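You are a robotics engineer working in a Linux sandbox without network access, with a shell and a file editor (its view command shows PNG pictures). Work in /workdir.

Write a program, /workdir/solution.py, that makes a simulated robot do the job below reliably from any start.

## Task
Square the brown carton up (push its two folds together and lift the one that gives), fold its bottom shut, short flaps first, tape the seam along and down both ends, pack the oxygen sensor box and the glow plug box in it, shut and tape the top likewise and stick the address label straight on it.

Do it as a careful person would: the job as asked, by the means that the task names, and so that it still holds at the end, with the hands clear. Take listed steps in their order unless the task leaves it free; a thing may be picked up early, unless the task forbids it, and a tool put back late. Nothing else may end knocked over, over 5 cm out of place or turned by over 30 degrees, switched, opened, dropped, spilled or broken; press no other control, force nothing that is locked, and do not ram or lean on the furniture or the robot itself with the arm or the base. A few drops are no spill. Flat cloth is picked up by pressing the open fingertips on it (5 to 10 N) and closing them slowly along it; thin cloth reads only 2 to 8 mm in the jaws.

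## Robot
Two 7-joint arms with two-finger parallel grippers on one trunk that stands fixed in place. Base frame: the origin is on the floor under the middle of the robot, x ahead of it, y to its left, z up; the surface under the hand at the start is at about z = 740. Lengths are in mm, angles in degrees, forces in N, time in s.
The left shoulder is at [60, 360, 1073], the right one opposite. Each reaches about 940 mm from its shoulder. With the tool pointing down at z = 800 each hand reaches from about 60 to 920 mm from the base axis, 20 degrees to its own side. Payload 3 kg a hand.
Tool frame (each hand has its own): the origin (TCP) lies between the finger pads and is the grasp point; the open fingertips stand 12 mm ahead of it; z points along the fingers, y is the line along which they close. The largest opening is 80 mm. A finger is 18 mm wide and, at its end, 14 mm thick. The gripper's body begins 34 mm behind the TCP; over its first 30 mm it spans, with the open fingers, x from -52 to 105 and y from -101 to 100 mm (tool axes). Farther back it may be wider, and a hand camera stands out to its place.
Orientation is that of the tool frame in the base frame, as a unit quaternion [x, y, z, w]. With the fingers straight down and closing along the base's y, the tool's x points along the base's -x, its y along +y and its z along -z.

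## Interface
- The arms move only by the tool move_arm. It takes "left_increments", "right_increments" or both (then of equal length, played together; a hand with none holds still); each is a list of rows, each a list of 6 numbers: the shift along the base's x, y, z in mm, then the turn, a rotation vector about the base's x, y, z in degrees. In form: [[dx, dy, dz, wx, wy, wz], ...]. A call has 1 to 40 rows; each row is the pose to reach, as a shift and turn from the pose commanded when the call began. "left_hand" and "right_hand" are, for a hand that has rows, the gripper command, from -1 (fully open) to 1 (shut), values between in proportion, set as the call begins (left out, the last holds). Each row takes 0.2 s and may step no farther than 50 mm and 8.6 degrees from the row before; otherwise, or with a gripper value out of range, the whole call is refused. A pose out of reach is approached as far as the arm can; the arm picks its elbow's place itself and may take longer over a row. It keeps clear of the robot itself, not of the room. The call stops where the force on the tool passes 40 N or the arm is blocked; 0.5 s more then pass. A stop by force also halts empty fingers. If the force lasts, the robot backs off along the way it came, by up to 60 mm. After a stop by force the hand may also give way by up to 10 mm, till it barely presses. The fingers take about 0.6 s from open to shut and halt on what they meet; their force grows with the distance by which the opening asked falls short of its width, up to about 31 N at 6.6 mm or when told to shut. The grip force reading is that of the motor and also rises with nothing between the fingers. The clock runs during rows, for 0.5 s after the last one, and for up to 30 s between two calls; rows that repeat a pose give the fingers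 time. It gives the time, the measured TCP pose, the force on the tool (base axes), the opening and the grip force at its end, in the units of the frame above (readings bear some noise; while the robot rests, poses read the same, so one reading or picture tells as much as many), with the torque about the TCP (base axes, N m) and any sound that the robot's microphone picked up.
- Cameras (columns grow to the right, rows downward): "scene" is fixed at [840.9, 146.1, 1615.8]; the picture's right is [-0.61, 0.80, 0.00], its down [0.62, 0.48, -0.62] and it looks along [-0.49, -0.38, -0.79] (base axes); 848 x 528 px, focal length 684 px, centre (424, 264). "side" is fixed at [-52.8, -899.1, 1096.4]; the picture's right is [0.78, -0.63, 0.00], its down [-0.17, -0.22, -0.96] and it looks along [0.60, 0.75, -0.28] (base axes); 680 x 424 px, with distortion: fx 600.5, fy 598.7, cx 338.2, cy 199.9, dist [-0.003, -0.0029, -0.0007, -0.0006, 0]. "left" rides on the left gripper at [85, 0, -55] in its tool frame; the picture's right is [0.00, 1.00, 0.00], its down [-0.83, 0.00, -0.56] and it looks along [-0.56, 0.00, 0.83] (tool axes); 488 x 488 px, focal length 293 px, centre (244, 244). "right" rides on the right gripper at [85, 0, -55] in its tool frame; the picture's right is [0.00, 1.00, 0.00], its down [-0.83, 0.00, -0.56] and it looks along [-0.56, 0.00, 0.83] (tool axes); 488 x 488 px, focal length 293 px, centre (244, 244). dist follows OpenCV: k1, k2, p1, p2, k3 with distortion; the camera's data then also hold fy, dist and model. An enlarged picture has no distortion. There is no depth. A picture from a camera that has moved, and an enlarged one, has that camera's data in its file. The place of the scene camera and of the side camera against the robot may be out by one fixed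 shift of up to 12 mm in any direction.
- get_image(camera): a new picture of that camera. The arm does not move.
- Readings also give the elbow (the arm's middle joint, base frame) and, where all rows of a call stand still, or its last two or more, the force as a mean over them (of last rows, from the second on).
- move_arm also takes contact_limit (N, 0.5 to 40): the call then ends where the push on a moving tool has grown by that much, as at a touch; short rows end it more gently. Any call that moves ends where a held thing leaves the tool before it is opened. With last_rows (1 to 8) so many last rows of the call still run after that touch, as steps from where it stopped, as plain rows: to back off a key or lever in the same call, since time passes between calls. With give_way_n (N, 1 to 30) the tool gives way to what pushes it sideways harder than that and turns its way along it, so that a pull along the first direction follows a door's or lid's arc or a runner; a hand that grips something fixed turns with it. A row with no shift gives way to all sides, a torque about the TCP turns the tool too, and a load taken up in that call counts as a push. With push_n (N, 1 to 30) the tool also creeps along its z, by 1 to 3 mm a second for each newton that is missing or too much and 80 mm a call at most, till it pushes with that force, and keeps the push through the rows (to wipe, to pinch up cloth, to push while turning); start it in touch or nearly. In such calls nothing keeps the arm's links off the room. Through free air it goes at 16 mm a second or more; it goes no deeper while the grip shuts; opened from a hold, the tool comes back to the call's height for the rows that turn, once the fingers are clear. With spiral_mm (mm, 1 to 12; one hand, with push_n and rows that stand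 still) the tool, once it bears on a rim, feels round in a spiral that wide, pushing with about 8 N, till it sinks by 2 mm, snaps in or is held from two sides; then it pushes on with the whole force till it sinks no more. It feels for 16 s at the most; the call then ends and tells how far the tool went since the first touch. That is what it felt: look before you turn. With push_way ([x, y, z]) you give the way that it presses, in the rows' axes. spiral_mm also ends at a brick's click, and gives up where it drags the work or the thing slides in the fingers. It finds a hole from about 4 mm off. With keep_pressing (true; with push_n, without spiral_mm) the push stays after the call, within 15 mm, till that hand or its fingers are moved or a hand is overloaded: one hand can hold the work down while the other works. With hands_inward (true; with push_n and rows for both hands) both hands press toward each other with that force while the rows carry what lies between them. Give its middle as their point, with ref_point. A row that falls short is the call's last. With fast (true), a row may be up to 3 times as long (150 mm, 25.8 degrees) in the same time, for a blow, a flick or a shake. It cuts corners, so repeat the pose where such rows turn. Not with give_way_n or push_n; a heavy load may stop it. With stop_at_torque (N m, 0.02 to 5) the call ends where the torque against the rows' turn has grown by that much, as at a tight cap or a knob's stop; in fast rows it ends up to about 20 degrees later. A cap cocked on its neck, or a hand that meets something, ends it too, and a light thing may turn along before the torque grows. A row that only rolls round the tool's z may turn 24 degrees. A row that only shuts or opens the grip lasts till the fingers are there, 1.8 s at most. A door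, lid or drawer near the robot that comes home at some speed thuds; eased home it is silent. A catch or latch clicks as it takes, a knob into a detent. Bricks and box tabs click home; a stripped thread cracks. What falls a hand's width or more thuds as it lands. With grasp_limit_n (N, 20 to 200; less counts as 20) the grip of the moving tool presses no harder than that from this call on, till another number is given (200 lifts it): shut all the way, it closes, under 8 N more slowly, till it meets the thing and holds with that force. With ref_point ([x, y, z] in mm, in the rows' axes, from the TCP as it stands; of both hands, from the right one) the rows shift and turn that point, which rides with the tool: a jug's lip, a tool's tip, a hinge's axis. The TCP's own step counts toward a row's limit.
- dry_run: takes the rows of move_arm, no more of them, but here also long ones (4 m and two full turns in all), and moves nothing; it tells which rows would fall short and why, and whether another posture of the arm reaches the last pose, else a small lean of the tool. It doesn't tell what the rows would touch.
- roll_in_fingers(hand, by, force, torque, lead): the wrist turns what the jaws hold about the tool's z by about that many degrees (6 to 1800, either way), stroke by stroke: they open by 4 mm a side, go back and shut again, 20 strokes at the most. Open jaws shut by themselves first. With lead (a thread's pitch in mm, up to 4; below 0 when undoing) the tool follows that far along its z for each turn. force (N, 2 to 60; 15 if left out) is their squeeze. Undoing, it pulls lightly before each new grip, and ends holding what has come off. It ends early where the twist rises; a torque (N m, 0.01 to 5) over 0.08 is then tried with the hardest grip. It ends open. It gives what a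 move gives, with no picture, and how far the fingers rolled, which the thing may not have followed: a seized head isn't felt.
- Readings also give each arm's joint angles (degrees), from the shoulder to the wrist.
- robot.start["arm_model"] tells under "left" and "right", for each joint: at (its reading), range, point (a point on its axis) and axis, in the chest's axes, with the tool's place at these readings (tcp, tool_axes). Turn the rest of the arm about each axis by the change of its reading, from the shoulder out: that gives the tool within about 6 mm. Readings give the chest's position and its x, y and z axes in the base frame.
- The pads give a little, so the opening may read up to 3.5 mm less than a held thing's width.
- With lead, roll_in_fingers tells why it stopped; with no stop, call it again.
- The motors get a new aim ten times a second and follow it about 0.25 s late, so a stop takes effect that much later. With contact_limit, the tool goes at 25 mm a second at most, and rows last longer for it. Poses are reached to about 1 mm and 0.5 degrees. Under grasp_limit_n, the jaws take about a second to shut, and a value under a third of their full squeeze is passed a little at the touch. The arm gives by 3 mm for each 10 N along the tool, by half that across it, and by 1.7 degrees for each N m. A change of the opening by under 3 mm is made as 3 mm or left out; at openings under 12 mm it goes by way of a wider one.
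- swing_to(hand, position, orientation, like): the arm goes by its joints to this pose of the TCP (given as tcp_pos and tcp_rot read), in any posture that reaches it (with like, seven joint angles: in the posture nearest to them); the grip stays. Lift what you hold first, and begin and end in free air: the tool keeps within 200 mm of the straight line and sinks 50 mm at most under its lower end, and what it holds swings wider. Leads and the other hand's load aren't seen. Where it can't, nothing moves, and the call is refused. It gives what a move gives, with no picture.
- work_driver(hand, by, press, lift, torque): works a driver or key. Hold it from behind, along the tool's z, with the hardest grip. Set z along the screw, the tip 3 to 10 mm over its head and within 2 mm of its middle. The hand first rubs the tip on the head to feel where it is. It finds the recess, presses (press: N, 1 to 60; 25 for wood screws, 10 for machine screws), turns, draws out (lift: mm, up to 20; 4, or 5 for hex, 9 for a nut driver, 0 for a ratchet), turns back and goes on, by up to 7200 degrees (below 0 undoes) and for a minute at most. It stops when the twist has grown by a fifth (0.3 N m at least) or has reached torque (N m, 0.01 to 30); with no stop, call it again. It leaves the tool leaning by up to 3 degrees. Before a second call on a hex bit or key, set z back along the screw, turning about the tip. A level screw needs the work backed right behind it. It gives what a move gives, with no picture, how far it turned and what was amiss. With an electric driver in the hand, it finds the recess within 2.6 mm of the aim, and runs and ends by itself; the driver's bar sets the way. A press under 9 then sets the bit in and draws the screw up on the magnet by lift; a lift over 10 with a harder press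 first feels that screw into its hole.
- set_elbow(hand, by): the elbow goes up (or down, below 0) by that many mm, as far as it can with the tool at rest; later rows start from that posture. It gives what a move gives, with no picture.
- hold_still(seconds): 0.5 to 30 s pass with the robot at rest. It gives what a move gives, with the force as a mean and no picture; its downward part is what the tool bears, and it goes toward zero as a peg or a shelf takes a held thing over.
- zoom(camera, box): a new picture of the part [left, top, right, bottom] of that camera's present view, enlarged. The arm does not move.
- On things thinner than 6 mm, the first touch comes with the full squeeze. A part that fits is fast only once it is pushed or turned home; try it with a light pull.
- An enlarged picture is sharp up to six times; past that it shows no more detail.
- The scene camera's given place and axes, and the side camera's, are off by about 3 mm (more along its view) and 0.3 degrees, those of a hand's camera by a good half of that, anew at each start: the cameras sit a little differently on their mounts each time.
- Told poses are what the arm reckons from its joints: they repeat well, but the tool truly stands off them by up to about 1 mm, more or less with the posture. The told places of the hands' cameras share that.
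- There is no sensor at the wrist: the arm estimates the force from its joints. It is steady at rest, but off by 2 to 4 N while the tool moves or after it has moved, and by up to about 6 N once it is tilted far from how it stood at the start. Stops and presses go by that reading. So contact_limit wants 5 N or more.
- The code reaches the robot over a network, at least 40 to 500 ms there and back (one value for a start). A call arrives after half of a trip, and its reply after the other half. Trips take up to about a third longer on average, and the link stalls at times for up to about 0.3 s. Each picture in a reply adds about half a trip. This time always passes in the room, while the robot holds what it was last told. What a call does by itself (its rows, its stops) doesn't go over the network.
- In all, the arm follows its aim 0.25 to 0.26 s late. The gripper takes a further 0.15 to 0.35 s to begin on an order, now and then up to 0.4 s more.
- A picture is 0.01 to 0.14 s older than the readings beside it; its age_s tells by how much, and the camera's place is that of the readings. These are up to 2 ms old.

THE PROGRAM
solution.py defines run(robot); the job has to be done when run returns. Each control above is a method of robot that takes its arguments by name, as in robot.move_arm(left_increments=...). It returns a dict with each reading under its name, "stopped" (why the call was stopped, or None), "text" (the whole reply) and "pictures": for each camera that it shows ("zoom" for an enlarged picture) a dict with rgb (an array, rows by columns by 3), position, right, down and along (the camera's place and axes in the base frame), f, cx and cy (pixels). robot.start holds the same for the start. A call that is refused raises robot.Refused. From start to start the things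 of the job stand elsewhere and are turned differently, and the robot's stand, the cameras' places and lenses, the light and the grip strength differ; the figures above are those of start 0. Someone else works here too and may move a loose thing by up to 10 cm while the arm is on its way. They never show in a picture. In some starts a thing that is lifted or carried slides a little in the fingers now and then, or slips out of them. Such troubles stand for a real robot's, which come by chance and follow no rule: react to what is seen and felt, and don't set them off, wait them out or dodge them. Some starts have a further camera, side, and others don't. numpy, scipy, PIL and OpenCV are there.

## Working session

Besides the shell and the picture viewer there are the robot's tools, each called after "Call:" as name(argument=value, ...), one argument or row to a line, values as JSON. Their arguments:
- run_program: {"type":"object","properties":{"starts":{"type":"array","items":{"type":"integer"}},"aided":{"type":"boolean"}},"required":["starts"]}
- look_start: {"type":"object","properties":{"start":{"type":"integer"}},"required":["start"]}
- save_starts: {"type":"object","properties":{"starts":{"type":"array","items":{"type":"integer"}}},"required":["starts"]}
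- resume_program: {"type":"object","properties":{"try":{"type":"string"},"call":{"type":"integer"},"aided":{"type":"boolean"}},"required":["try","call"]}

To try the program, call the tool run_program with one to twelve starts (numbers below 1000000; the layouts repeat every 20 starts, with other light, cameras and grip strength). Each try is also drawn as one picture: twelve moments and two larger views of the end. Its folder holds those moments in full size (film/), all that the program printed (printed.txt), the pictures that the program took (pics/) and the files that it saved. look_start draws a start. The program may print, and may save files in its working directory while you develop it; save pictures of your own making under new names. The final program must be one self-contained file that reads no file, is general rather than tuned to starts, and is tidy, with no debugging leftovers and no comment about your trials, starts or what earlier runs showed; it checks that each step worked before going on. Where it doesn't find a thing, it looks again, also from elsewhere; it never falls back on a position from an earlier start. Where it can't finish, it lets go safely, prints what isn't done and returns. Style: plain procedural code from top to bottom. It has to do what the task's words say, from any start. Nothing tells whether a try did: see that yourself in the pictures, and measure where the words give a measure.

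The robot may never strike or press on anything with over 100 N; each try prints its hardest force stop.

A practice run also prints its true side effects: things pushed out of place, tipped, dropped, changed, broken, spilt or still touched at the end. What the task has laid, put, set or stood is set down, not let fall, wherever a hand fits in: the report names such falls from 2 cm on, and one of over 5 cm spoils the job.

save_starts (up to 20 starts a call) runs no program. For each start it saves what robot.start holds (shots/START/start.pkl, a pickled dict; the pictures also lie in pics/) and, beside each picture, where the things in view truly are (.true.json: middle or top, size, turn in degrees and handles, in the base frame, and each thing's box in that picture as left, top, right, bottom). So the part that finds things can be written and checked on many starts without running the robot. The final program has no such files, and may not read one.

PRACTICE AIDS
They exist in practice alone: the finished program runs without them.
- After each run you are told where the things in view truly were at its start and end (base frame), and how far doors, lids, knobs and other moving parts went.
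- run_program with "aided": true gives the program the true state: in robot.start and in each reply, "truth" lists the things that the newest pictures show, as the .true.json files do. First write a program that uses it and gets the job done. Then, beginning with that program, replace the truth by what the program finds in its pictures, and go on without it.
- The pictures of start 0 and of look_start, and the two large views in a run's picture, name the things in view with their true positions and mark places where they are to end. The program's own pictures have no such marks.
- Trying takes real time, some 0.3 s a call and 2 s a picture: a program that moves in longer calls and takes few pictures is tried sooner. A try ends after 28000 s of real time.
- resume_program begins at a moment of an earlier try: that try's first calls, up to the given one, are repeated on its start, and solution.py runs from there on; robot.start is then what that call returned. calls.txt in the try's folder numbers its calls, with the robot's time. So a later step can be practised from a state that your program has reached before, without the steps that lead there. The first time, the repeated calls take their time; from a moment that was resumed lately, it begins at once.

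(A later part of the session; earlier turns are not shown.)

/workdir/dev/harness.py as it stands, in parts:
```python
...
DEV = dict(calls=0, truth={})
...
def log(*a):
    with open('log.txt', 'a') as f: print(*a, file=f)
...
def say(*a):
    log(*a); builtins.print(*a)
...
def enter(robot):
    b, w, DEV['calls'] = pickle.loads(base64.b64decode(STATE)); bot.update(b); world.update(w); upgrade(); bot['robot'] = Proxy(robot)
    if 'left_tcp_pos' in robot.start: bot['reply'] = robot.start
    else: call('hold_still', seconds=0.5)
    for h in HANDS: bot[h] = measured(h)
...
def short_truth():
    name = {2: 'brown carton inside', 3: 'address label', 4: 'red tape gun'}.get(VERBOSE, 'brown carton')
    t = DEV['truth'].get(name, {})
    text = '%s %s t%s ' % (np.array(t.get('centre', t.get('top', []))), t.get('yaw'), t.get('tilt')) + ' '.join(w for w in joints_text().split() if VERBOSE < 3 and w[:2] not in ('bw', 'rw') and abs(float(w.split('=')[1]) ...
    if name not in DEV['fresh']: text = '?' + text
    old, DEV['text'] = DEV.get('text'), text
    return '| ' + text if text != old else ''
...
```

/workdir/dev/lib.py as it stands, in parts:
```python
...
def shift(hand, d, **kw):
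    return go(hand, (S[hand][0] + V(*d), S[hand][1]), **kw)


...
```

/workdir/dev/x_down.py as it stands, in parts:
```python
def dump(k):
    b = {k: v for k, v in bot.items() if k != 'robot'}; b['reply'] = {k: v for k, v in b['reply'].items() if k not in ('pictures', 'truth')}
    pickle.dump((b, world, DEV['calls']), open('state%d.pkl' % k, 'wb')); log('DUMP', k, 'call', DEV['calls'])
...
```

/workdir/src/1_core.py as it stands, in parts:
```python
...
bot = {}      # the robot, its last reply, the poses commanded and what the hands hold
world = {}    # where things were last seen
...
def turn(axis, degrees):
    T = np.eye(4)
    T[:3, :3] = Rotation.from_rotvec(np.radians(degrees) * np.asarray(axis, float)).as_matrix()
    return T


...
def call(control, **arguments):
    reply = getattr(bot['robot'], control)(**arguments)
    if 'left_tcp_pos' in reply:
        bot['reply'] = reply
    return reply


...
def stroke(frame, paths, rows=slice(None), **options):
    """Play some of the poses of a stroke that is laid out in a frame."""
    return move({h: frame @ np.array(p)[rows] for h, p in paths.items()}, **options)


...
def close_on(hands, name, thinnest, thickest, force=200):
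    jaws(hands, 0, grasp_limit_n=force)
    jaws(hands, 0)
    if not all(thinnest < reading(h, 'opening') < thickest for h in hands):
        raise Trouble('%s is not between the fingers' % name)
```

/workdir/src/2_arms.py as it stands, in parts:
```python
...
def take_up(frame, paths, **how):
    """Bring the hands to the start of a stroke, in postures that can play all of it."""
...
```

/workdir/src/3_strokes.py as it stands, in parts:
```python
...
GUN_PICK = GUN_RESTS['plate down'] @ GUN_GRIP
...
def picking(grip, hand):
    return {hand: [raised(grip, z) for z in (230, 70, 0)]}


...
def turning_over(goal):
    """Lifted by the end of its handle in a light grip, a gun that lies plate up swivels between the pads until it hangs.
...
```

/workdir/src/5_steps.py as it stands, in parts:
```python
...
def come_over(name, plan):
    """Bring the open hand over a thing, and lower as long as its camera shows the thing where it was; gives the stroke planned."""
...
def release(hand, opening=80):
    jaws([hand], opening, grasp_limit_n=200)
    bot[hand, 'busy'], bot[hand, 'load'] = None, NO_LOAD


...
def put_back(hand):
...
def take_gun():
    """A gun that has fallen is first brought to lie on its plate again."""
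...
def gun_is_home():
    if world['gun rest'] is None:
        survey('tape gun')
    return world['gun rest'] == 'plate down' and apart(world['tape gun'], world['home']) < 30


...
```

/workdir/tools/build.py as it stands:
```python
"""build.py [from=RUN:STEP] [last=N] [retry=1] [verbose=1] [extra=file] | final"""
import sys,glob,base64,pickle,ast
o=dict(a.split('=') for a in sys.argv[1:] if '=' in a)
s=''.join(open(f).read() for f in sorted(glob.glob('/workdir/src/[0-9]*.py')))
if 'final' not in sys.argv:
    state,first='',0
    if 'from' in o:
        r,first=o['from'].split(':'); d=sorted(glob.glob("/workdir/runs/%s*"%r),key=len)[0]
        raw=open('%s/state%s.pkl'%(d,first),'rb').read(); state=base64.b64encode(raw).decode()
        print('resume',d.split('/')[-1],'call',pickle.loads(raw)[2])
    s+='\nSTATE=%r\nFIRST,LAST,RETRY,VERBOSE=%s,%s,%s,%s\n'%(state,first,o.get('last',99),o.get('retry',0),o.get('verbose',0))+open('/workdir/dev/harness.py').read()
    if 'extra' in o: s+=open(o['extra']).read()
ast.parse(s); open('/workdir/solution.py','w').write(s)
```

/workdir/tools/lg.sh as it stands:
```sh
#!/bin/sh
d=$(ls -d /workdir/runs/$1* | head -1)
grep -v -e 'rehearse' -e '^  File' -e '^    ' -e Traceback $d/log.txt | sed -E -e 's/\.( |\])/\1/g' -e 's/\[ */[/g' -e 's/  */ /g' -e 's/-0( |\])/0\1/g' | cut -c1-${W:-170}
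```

```bash
cd /workdir && cat > dev/x_flip.py <<'E'

def run(robot):
    enter(robot)
    world['home'] = world['tape gun']
    come_over('tape gun', lambda: picking(GUN_PICK, 'right'))
    start = world['tape gun'] @ shift((0, -33, 0))
    paths = {'right': start @ turning_over(shift((0, -60, 0)) @ turn(Z, 180 + 25))['right']}
    take_up(np.eye(4), paths, ignore=('tape gun',))
    stroke(np.eye(4), paths, slice(1, 3))
    close_on(['right'], 'the handle', 18, 27, 20)
    for k in range(3, len(paths['right']) - 1):
        stroke(np.eye(4), paths, slice(k, k + 1))
        call('get_image', camera='scene'); log('row', k, short_truth())
    release('right')
    stroke(np.eye(4), paths, slice(-1, None), speed=100)
    world['gun rest'] = None
    b = {k: v for k, v in bot.items() if k != 'robot'}; b['reply'] = {k: v for k, v in b['reply'].items() if k not in ('pictures', 'truth')}
    pickle.dump((b, world, DEV['calls']), open('state6.pkl', 'wb'))
    log('STEP 6 recovery', DEV['calls'])
    try:
        take_gun(); put_back('right'); say('home', gun_is_home())
    except Exception as e:
        say('FAILED', repr(e)); log(traceback.format_exc())
E
python3 tools/build.py from=113_start21:1 verbose=4 extra=dev/x_flip.py
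```

```text
resume 113_start21 call 10
```

Call:
resume_program(
  try="113_start21",
  call=10,
  aided=true,
)

```text
start 21: the program ran to its end; ended at 233 s after 91 calls; force stops 0; side effects: none; picture: runs/115_start21/film.png
truly, at the start (base frame, mm): brown carton middle [440.0, -226.0, 742.0], turned -86.0 degrees; oxygen sensor box middle [401.0, 20.0, 760.0], turned 117.0 degrees; brown carton inside top [395.0, -229.0, 828.0], turned -86.0 degrees; glow plug box middle [454.0, 201.0, 757.0], turned 45.0 degrees; address label middle [590.0, 38.0, 815.0], turned -65.0 degrees; label feeder middle [613.0, 49.0, 777.0], turned -65.0 degrees; brown carton back top flap middle [544.0, -390.0, 752.0], turned to 0.0 degrees (shut 90.0, open 0.0); brown carton right top flap middle [542.0, -425.0, 745.0], turned to -0.0 degrees (shut 90.0, open 0.0); brown carton back wall middle [450.0, -395.0, 752.0], turned to 178.0 degrees (shut 90.0, open 0.0); brown carton right wall middle [453.0, -431.0, 745.0], turned to 2.0 degrees (shut 90.0, open 0.0); brown carton front top flap middle [533.0, -220.0, 742.0], turned to 0.0 degrees (shut 90.0, open 0.0); brown carton back bottom flap middle [357.0, -401.0, 752.0], turned to 0.0 degrees (shut 90.0, open 0.0); brown carton right bottom flap middle [363.0, -436.0, 745.0], turned to -0.0 degrees (shut 90.0, open 0.0); brown carton left top flap middle [527.0, -185.0, 749.0], turned to 0.0 degrees (shut 90.0, open 0.0); brown carton left wall middle [437.0, -191.0, 749.0], turned to 2.0 degrees (shut 90.0, open 0.0); red tape gun middle [535.0, -638.0, 769.0], turned -9.0 degrees
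truly, at the end (base frame, mm): brown carton middle [440.0, -226.0, 742.0], turned -86.0 degrees; oxygen sensor box middle [401.0, 20.0, 760.0], turned 117.0 degrees; brown carton inside top [395.0, -229.0, 828.0], turned -86.0 degrees; glow plug box middle [454.0, 201.0, 757.0], turned 45.0 degrees; address label middle [590.0, 38.0, 815.0], turned -65.0 degrees; red tape gun middle [537.0, -641.0, 769.0], turned -9.0 degrees; brown carton right wall middle [453.0, -431.0, 745.0], turned to 2.0 degrees (shut 90.0, open 0.0); brown carton right top flap middle [542.0, -425.0, 745.0], turned to -0.0 degrees (shut 90.0, open 0.0); brown carton right bottom flap middle [363.0, -436.0, 745.0], turned to -0.0 degrees (shut 90.0, open 0.0); brown carton back wall middle [450.0, -395.0, 752.0], turned to 178.0 degrees (shut 90.0, open 0.0); brown carton back top flap middle [544.0, -390.0, 752.0], turned to 0.0 degrees (shut 90.0, open 0.0); brown carton back bottom flap middle [357.0, -401.0, 752.0], turned to 0.0 degrees (shut 90.0, open 0.0)
truly, parts that move: brown carton back top flap turns from 90 (shut) to 0 (open) degrees: 0 at the start, 0 to 0 on the way, 0 at the end; brown carton right top flap turns from 90 (shut) to 0 (open) degrees: -0 at the start, -0 to -0 on the way, -0 at the end; brown carton back wall turns from 90 (shut) to 0 (open) degrees: 178 at the start, 178 to 178 on the way, 178 at the end; brown carton right wall turns from 90 (shut) to 0 (open) degrees: 2 at the start, 2 to 2 on the way, 2 at the end; brown carton front top flap turns from 90 (shut) to 0 (open) degrees: 0 at the start, 0 to 0 on the way, 0 at the end; brown carton back bottom flap turns from 90 (shut) to 0 (open) degrees: 0 at the start, 0 to 0 on the way, 0 at the end; brown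 carton right bottom flap turns from 90 (shut) to 0 (open) degrees: -0 at the start, -0 to -0 on the way, -0 at the end; brown carton left top flap turns from 90 (shut) to 0 (open) degrees: 0 at the start, 0 to 0 on the way, 0 at the end
home True
```

```bash
cd /workdir && W=400 tools/lg.sh 115 | grep -v "fit\|rehearse\|^row\|^ *\(feeder\|leaflet\|oxygen\|glow\|edge\|tape gun\)" | sed -E 's/L\[[^]]*\] F\[[^]]*\] o[.0-9]* //; s/\(\[[^)]*\)//; s/move_ //' | cut -c1-130 | head -80
```

```text
 #11 swing R[495 -651 1001] F[-1 3 1] o79.9 | [535 -638 769] -9.0 t0 
 #12 R[495 -651 1001] F[-1 3 1] o79.9 
 #13 R[495 -651 1001] F[-1 3 2] o79.9 
 #14 R[495 -651 1001] F[-1 3 1] o79.9 
 gun plate down [537 -638.5 -7.6] [535.0, -638.0, 769.0] -9.0
 #16 R[496 -650 842] F[-1 1 0] o79.9 
 gun plate down [535 -638.6 -8.2] [535.0, -638.0, 769.0] -9.0
 #18 swing R[400 -636 1000] F[2 1 0] o79.9 
 #19 R[400 -636 1000] F[1 1 0] o79.9 
 #20 R[401 -636 768] F[0 2 1] o79.9 
 #21 R[401 -636 768] F[-1 2 2] o22.1 | [535 -638 769] -8.0 t0 
 #22 R[401 -636 768] F[-2 2 1] o22.1 
note MOVED #23 red tape gun [535.0, -638.0, 769.0] -8.0 -> [546.0, -638.0, 820.0] -8.0 21
 #23 R[419 -639 870] F[1 2 -1] o22.1 | [546 -638 820] -8.0 t21 
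note MOVED #25 red tape gun [546.0, -639.0, 820.0] -8.0 -> [573.0, -643.0, 867.0] -8.0 47
 #25 R[479 -648 970] F[1 1 -3] o22.1 | [573 -643 867] -8.0 t47 
note MOVED #27 red tape gun [573.0, -643.0, 867.0] -8.0 -> [601.0, -646.0, 934.0] -8.0 70
 #27 R[554 -658 1070] F[-1 1 -6] o22.1 | [601 -646 934] -8.0 t70 
note MOVED #29 red tape gun [601.0, -646.0, 935.0] -8.0 -> [537.0, -692.0, 935.0] 16.0 71
 #29 R[500 -721 1070] F[0 2 -5] o22.1 | [537 -692 935] 16.0 t71 
note MOVED #31 red tape gun [537.0, -691.0, 935.0] 16.0 -> [448.0, -719.0, 931.0] -163.0 108
 #31 R[499 -721 1070] F[3 2 -3] o22.1 | [448 -719 931] -163.0 t108 
note MOVED #33 red tape gun [448.0, -719.0, 931.0] -163.0 -> [449.0, -719.0, 878.0] -162.0 124
 #33 R[534 -710 999] F[2 2 -1] o22.1 | [449 -719 878] -162.0 t124 
note MOVED #35 red tape gun [449.0, -719.0, 878.0] -162.0 -> [472.0, -712.0, 855.0] -163.0 140
 #35 R[585 -695 950] F[3 2 -1] o22.1 | [472 -712 855] -163.0 t140 
note MOVED #37 red tape gun [472.0, -712.0, 855.0] -163.0 -> [488.0, -706.0, 824.0] -163.0 155
 #37 R[622 -683 888] F[2 1 -1] o22.1 | [488 -706 824] -163.0 t155 
note MOVED #39 red tape gun [488.0, -707.0, 824.0] -163.0 -> [496.0, -704.0, 794.0] -163.0 169
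 #39 R[642 -678 828] F[0 1 -1] o22.1 | [496 -704 794] -163.0 t169 
note MOVED #41 red tape gun [496.0, -704.0, 794.0] -163.0 -> [498.0, -704.0, 771.0] -163.0 178
 #41 R[647 -676 783] F[1 2 -2] o22.1 | [498 -704 771] -163.0 t178 
 #43 R[648 -675 770] F[2 3 0] o22.1 | [498 -703 768] -163.0 t178 
 #45 R[647 -675 769] F[1 3 -1] o79.9 | [499 -704 767] -163.0 t176 
 #46 R[647 -676 968] F[2 2 -2] o79.9 | [500 -705 767] -163.0 t176 
STEP 6 recovery 46
 #47 swing R[648 -675 969] F[1 2 0] o79.9 | [500 -707 767] -163.0 t175 
 #48 swing R[400 -460 1220] F[1 4 0] o79.9 | ?[500 -707 767] -163.0 t175 
 #49 R[400 -460 1220] F[1 5 0] o79.9 
 #52 swing R[400 -460 1220] F[0 5 0] o79.9 
 #53 swing R[540 -460 1220] F[2 2 -1] o79.9 
 #54 R[540 -460 1220] F[2 2 -2] o79.9 
 gun plate up [499.8 -711.2 -163.8] [500.0, -707.0, 767.0] -163.0
note MOVED #57 red tape gun [500.0, -707.0, 767.0] -163.0 -> [505.0, -713.0, 767.0] -164.0 175
 #57 swing R[634 -689 1000] F[1 1 0] o79.9 | [505 -713 767] -164.0 t175 
 #58 R[634 -690 1000] F[1 1 0] o79.9 | [505 -714 768] -164.0 t174 
 #59 R[634 -690 1000] F[1 2 0] o79.9 | [505 -713 767] -164.0 t176 
 #60 R[634 -689 1000] F[1 1 0] o79.9 | [505 -714 767] -164.0 t175 
 gun plate up [506.1 -713.6 -164.7] [505.0, -713.0, 767.0] -164.0
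note MOVED #62 red tape gun [505.0, -713.0, 767.0] -164.0 -> [507.0, -717.0, 767.0] -165.0 175
 #62 R[640 -694 840] F[3 2 -1] o79.9 | [507 -717 767] -165.0 t175 
 gun plate up [508.7 -714.2 -165.2] [507.0, -716.0, 767.0] -165.0
 #64 R[642 -695 768] F[0 2 1] o79.9 | [508 -718 767] -165.0 t175 
 #65 R[642 -695 768] F[1 1 1] o22.1 | [508 -716 767] -164.0 t176 
 #66 R[642 -695 768] F[0 1 1] o22.1 
note MOVED #67 red tape gun [508.0, -716.0, 767.0] -164.0 -> [469.0, -724.0, 914.0] -164.0 108
 #67 R[504 -732 1054] F[2 2 -6] o22.1 | [469 -724 914] -164.0 t108 
note MOVED #68 red tape gun [469.0, -724.0, 914.0] -164.0 -> [546.0, -642.0, 929.0] -8.0 107
 #68 R[519 -621 1070] F[0 2 -4] o22.1 | [546 -642 929] -8.0 t107 
note MOVED #69 red tape gun [546.0, -642.0, 929.0] -8.0 -> [497.0, -634.0, 841.0] 171.0 32
 #69 R[632 -638 912] F[2 2 -1] o22.1 | [497 -634 841] 171.0 t32 
note MOVED #70 red tape gun [497.0, -634.0, 841.0] 171.0 -> [518.0, -638.0, 770.0] 171.0 1
 #70 R[672 -645 769] F[1 1 0] o22.1 | [518 -638 770] 171.0 t1 
 #71 R[672 -645 769] F[0 0 1] o79.9 | [518 -638 769] 171.0 t0 
 #72 R[672 -645 969] F[0 3 -1] o79.9 
 #73 swing R[672 -645 969] F[0 3 -1] o79.9 
 #74 swing R[400 -460 1220] F[1 2 -1] o79.9 | ?[518 -638 769] 171.0 t0 
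 #75 R[401 -459 1219] F[0 2 -1] o79.9 
 #78 swing R[401 -460 1220] F[-1 2 0] o79.9 
 #79 swing R[540 -460 1220] F[1 2 0] o79.9 
 #80 R[540 -460 1220] F[2 1 -1] o79.9 
 gun plate down [517.4 -640.1 171.9] [518.0, -638.0, 769.0] 171.0
 #83 swing R[558 -629 1001] F[1 1 0] o79.9 | [518 -638 769] 171.0 t0 
 #84 R[559 -629 1001] F[1 2 0] o79.9 
 #85 R[558 -629 1001] F[1 2 0] o79.9 
 #86 R[558 -629 1001] F[1 2 0] o79.9 
 gun plate down [516.4 -636.6 171.4] [518.0, -638.0, 769.0] 171.0
 #88 R[558 -626 841] F[0 2 0] o79.9 
 gun plate down [518.3 -636.9 171.2] [518.0, -638.0, 769.0] 171.0
 #90 R[560 -626 771] F[1 1 -1] o79.9 
```

View /workdir/runs/115_start21/film.png

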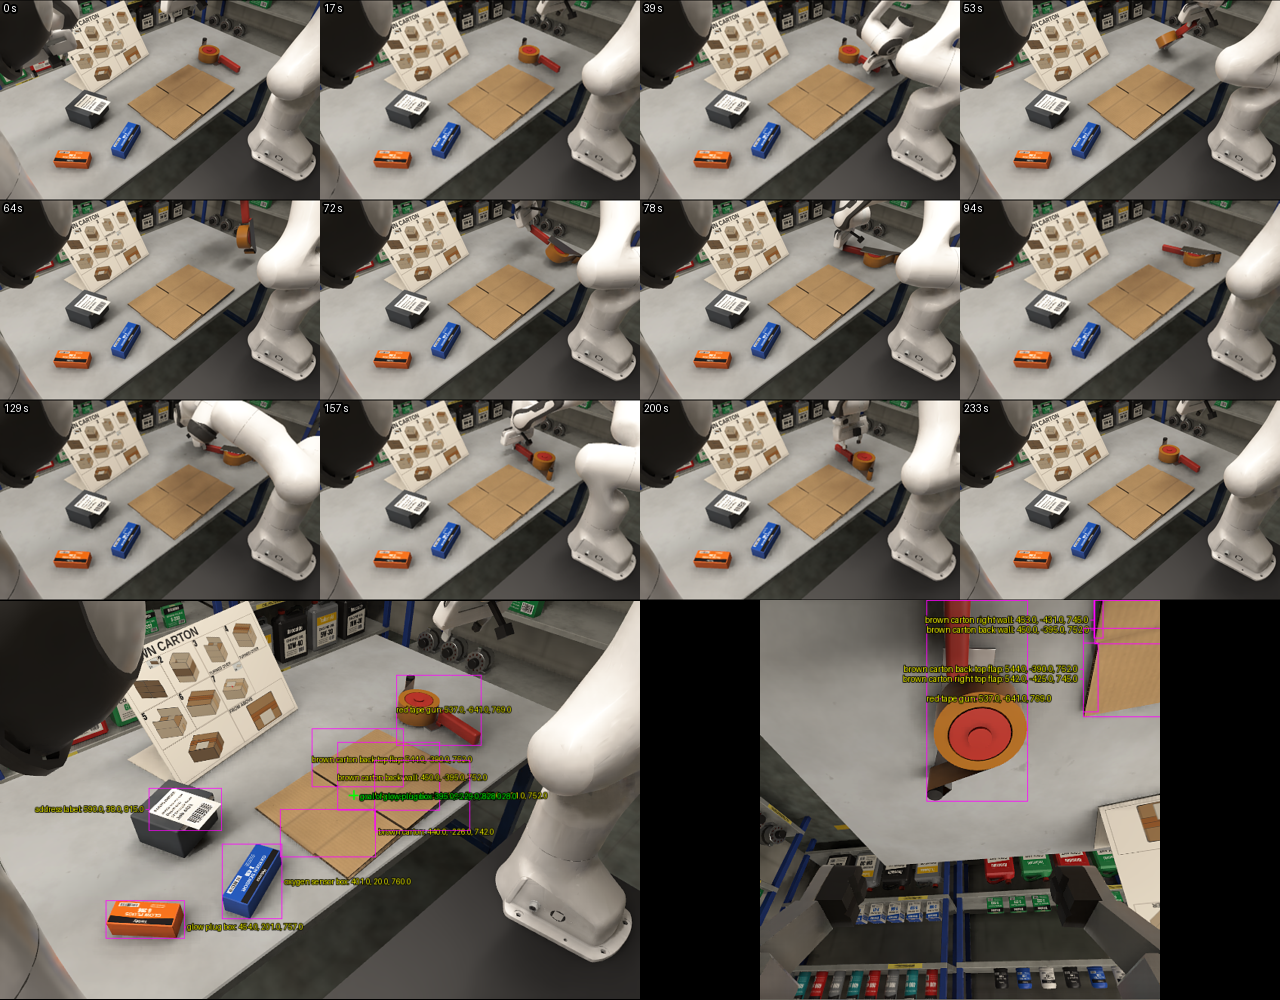

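```bash
cd /workdir
rm -rf runs/10[0-9]_*/pics runs/11[01]_*/pics; df -h /workdir | tail -1; python3 tools/build.py retry=1
```

```text
/dev/vda        252G  2.6G   79G   4% /
```

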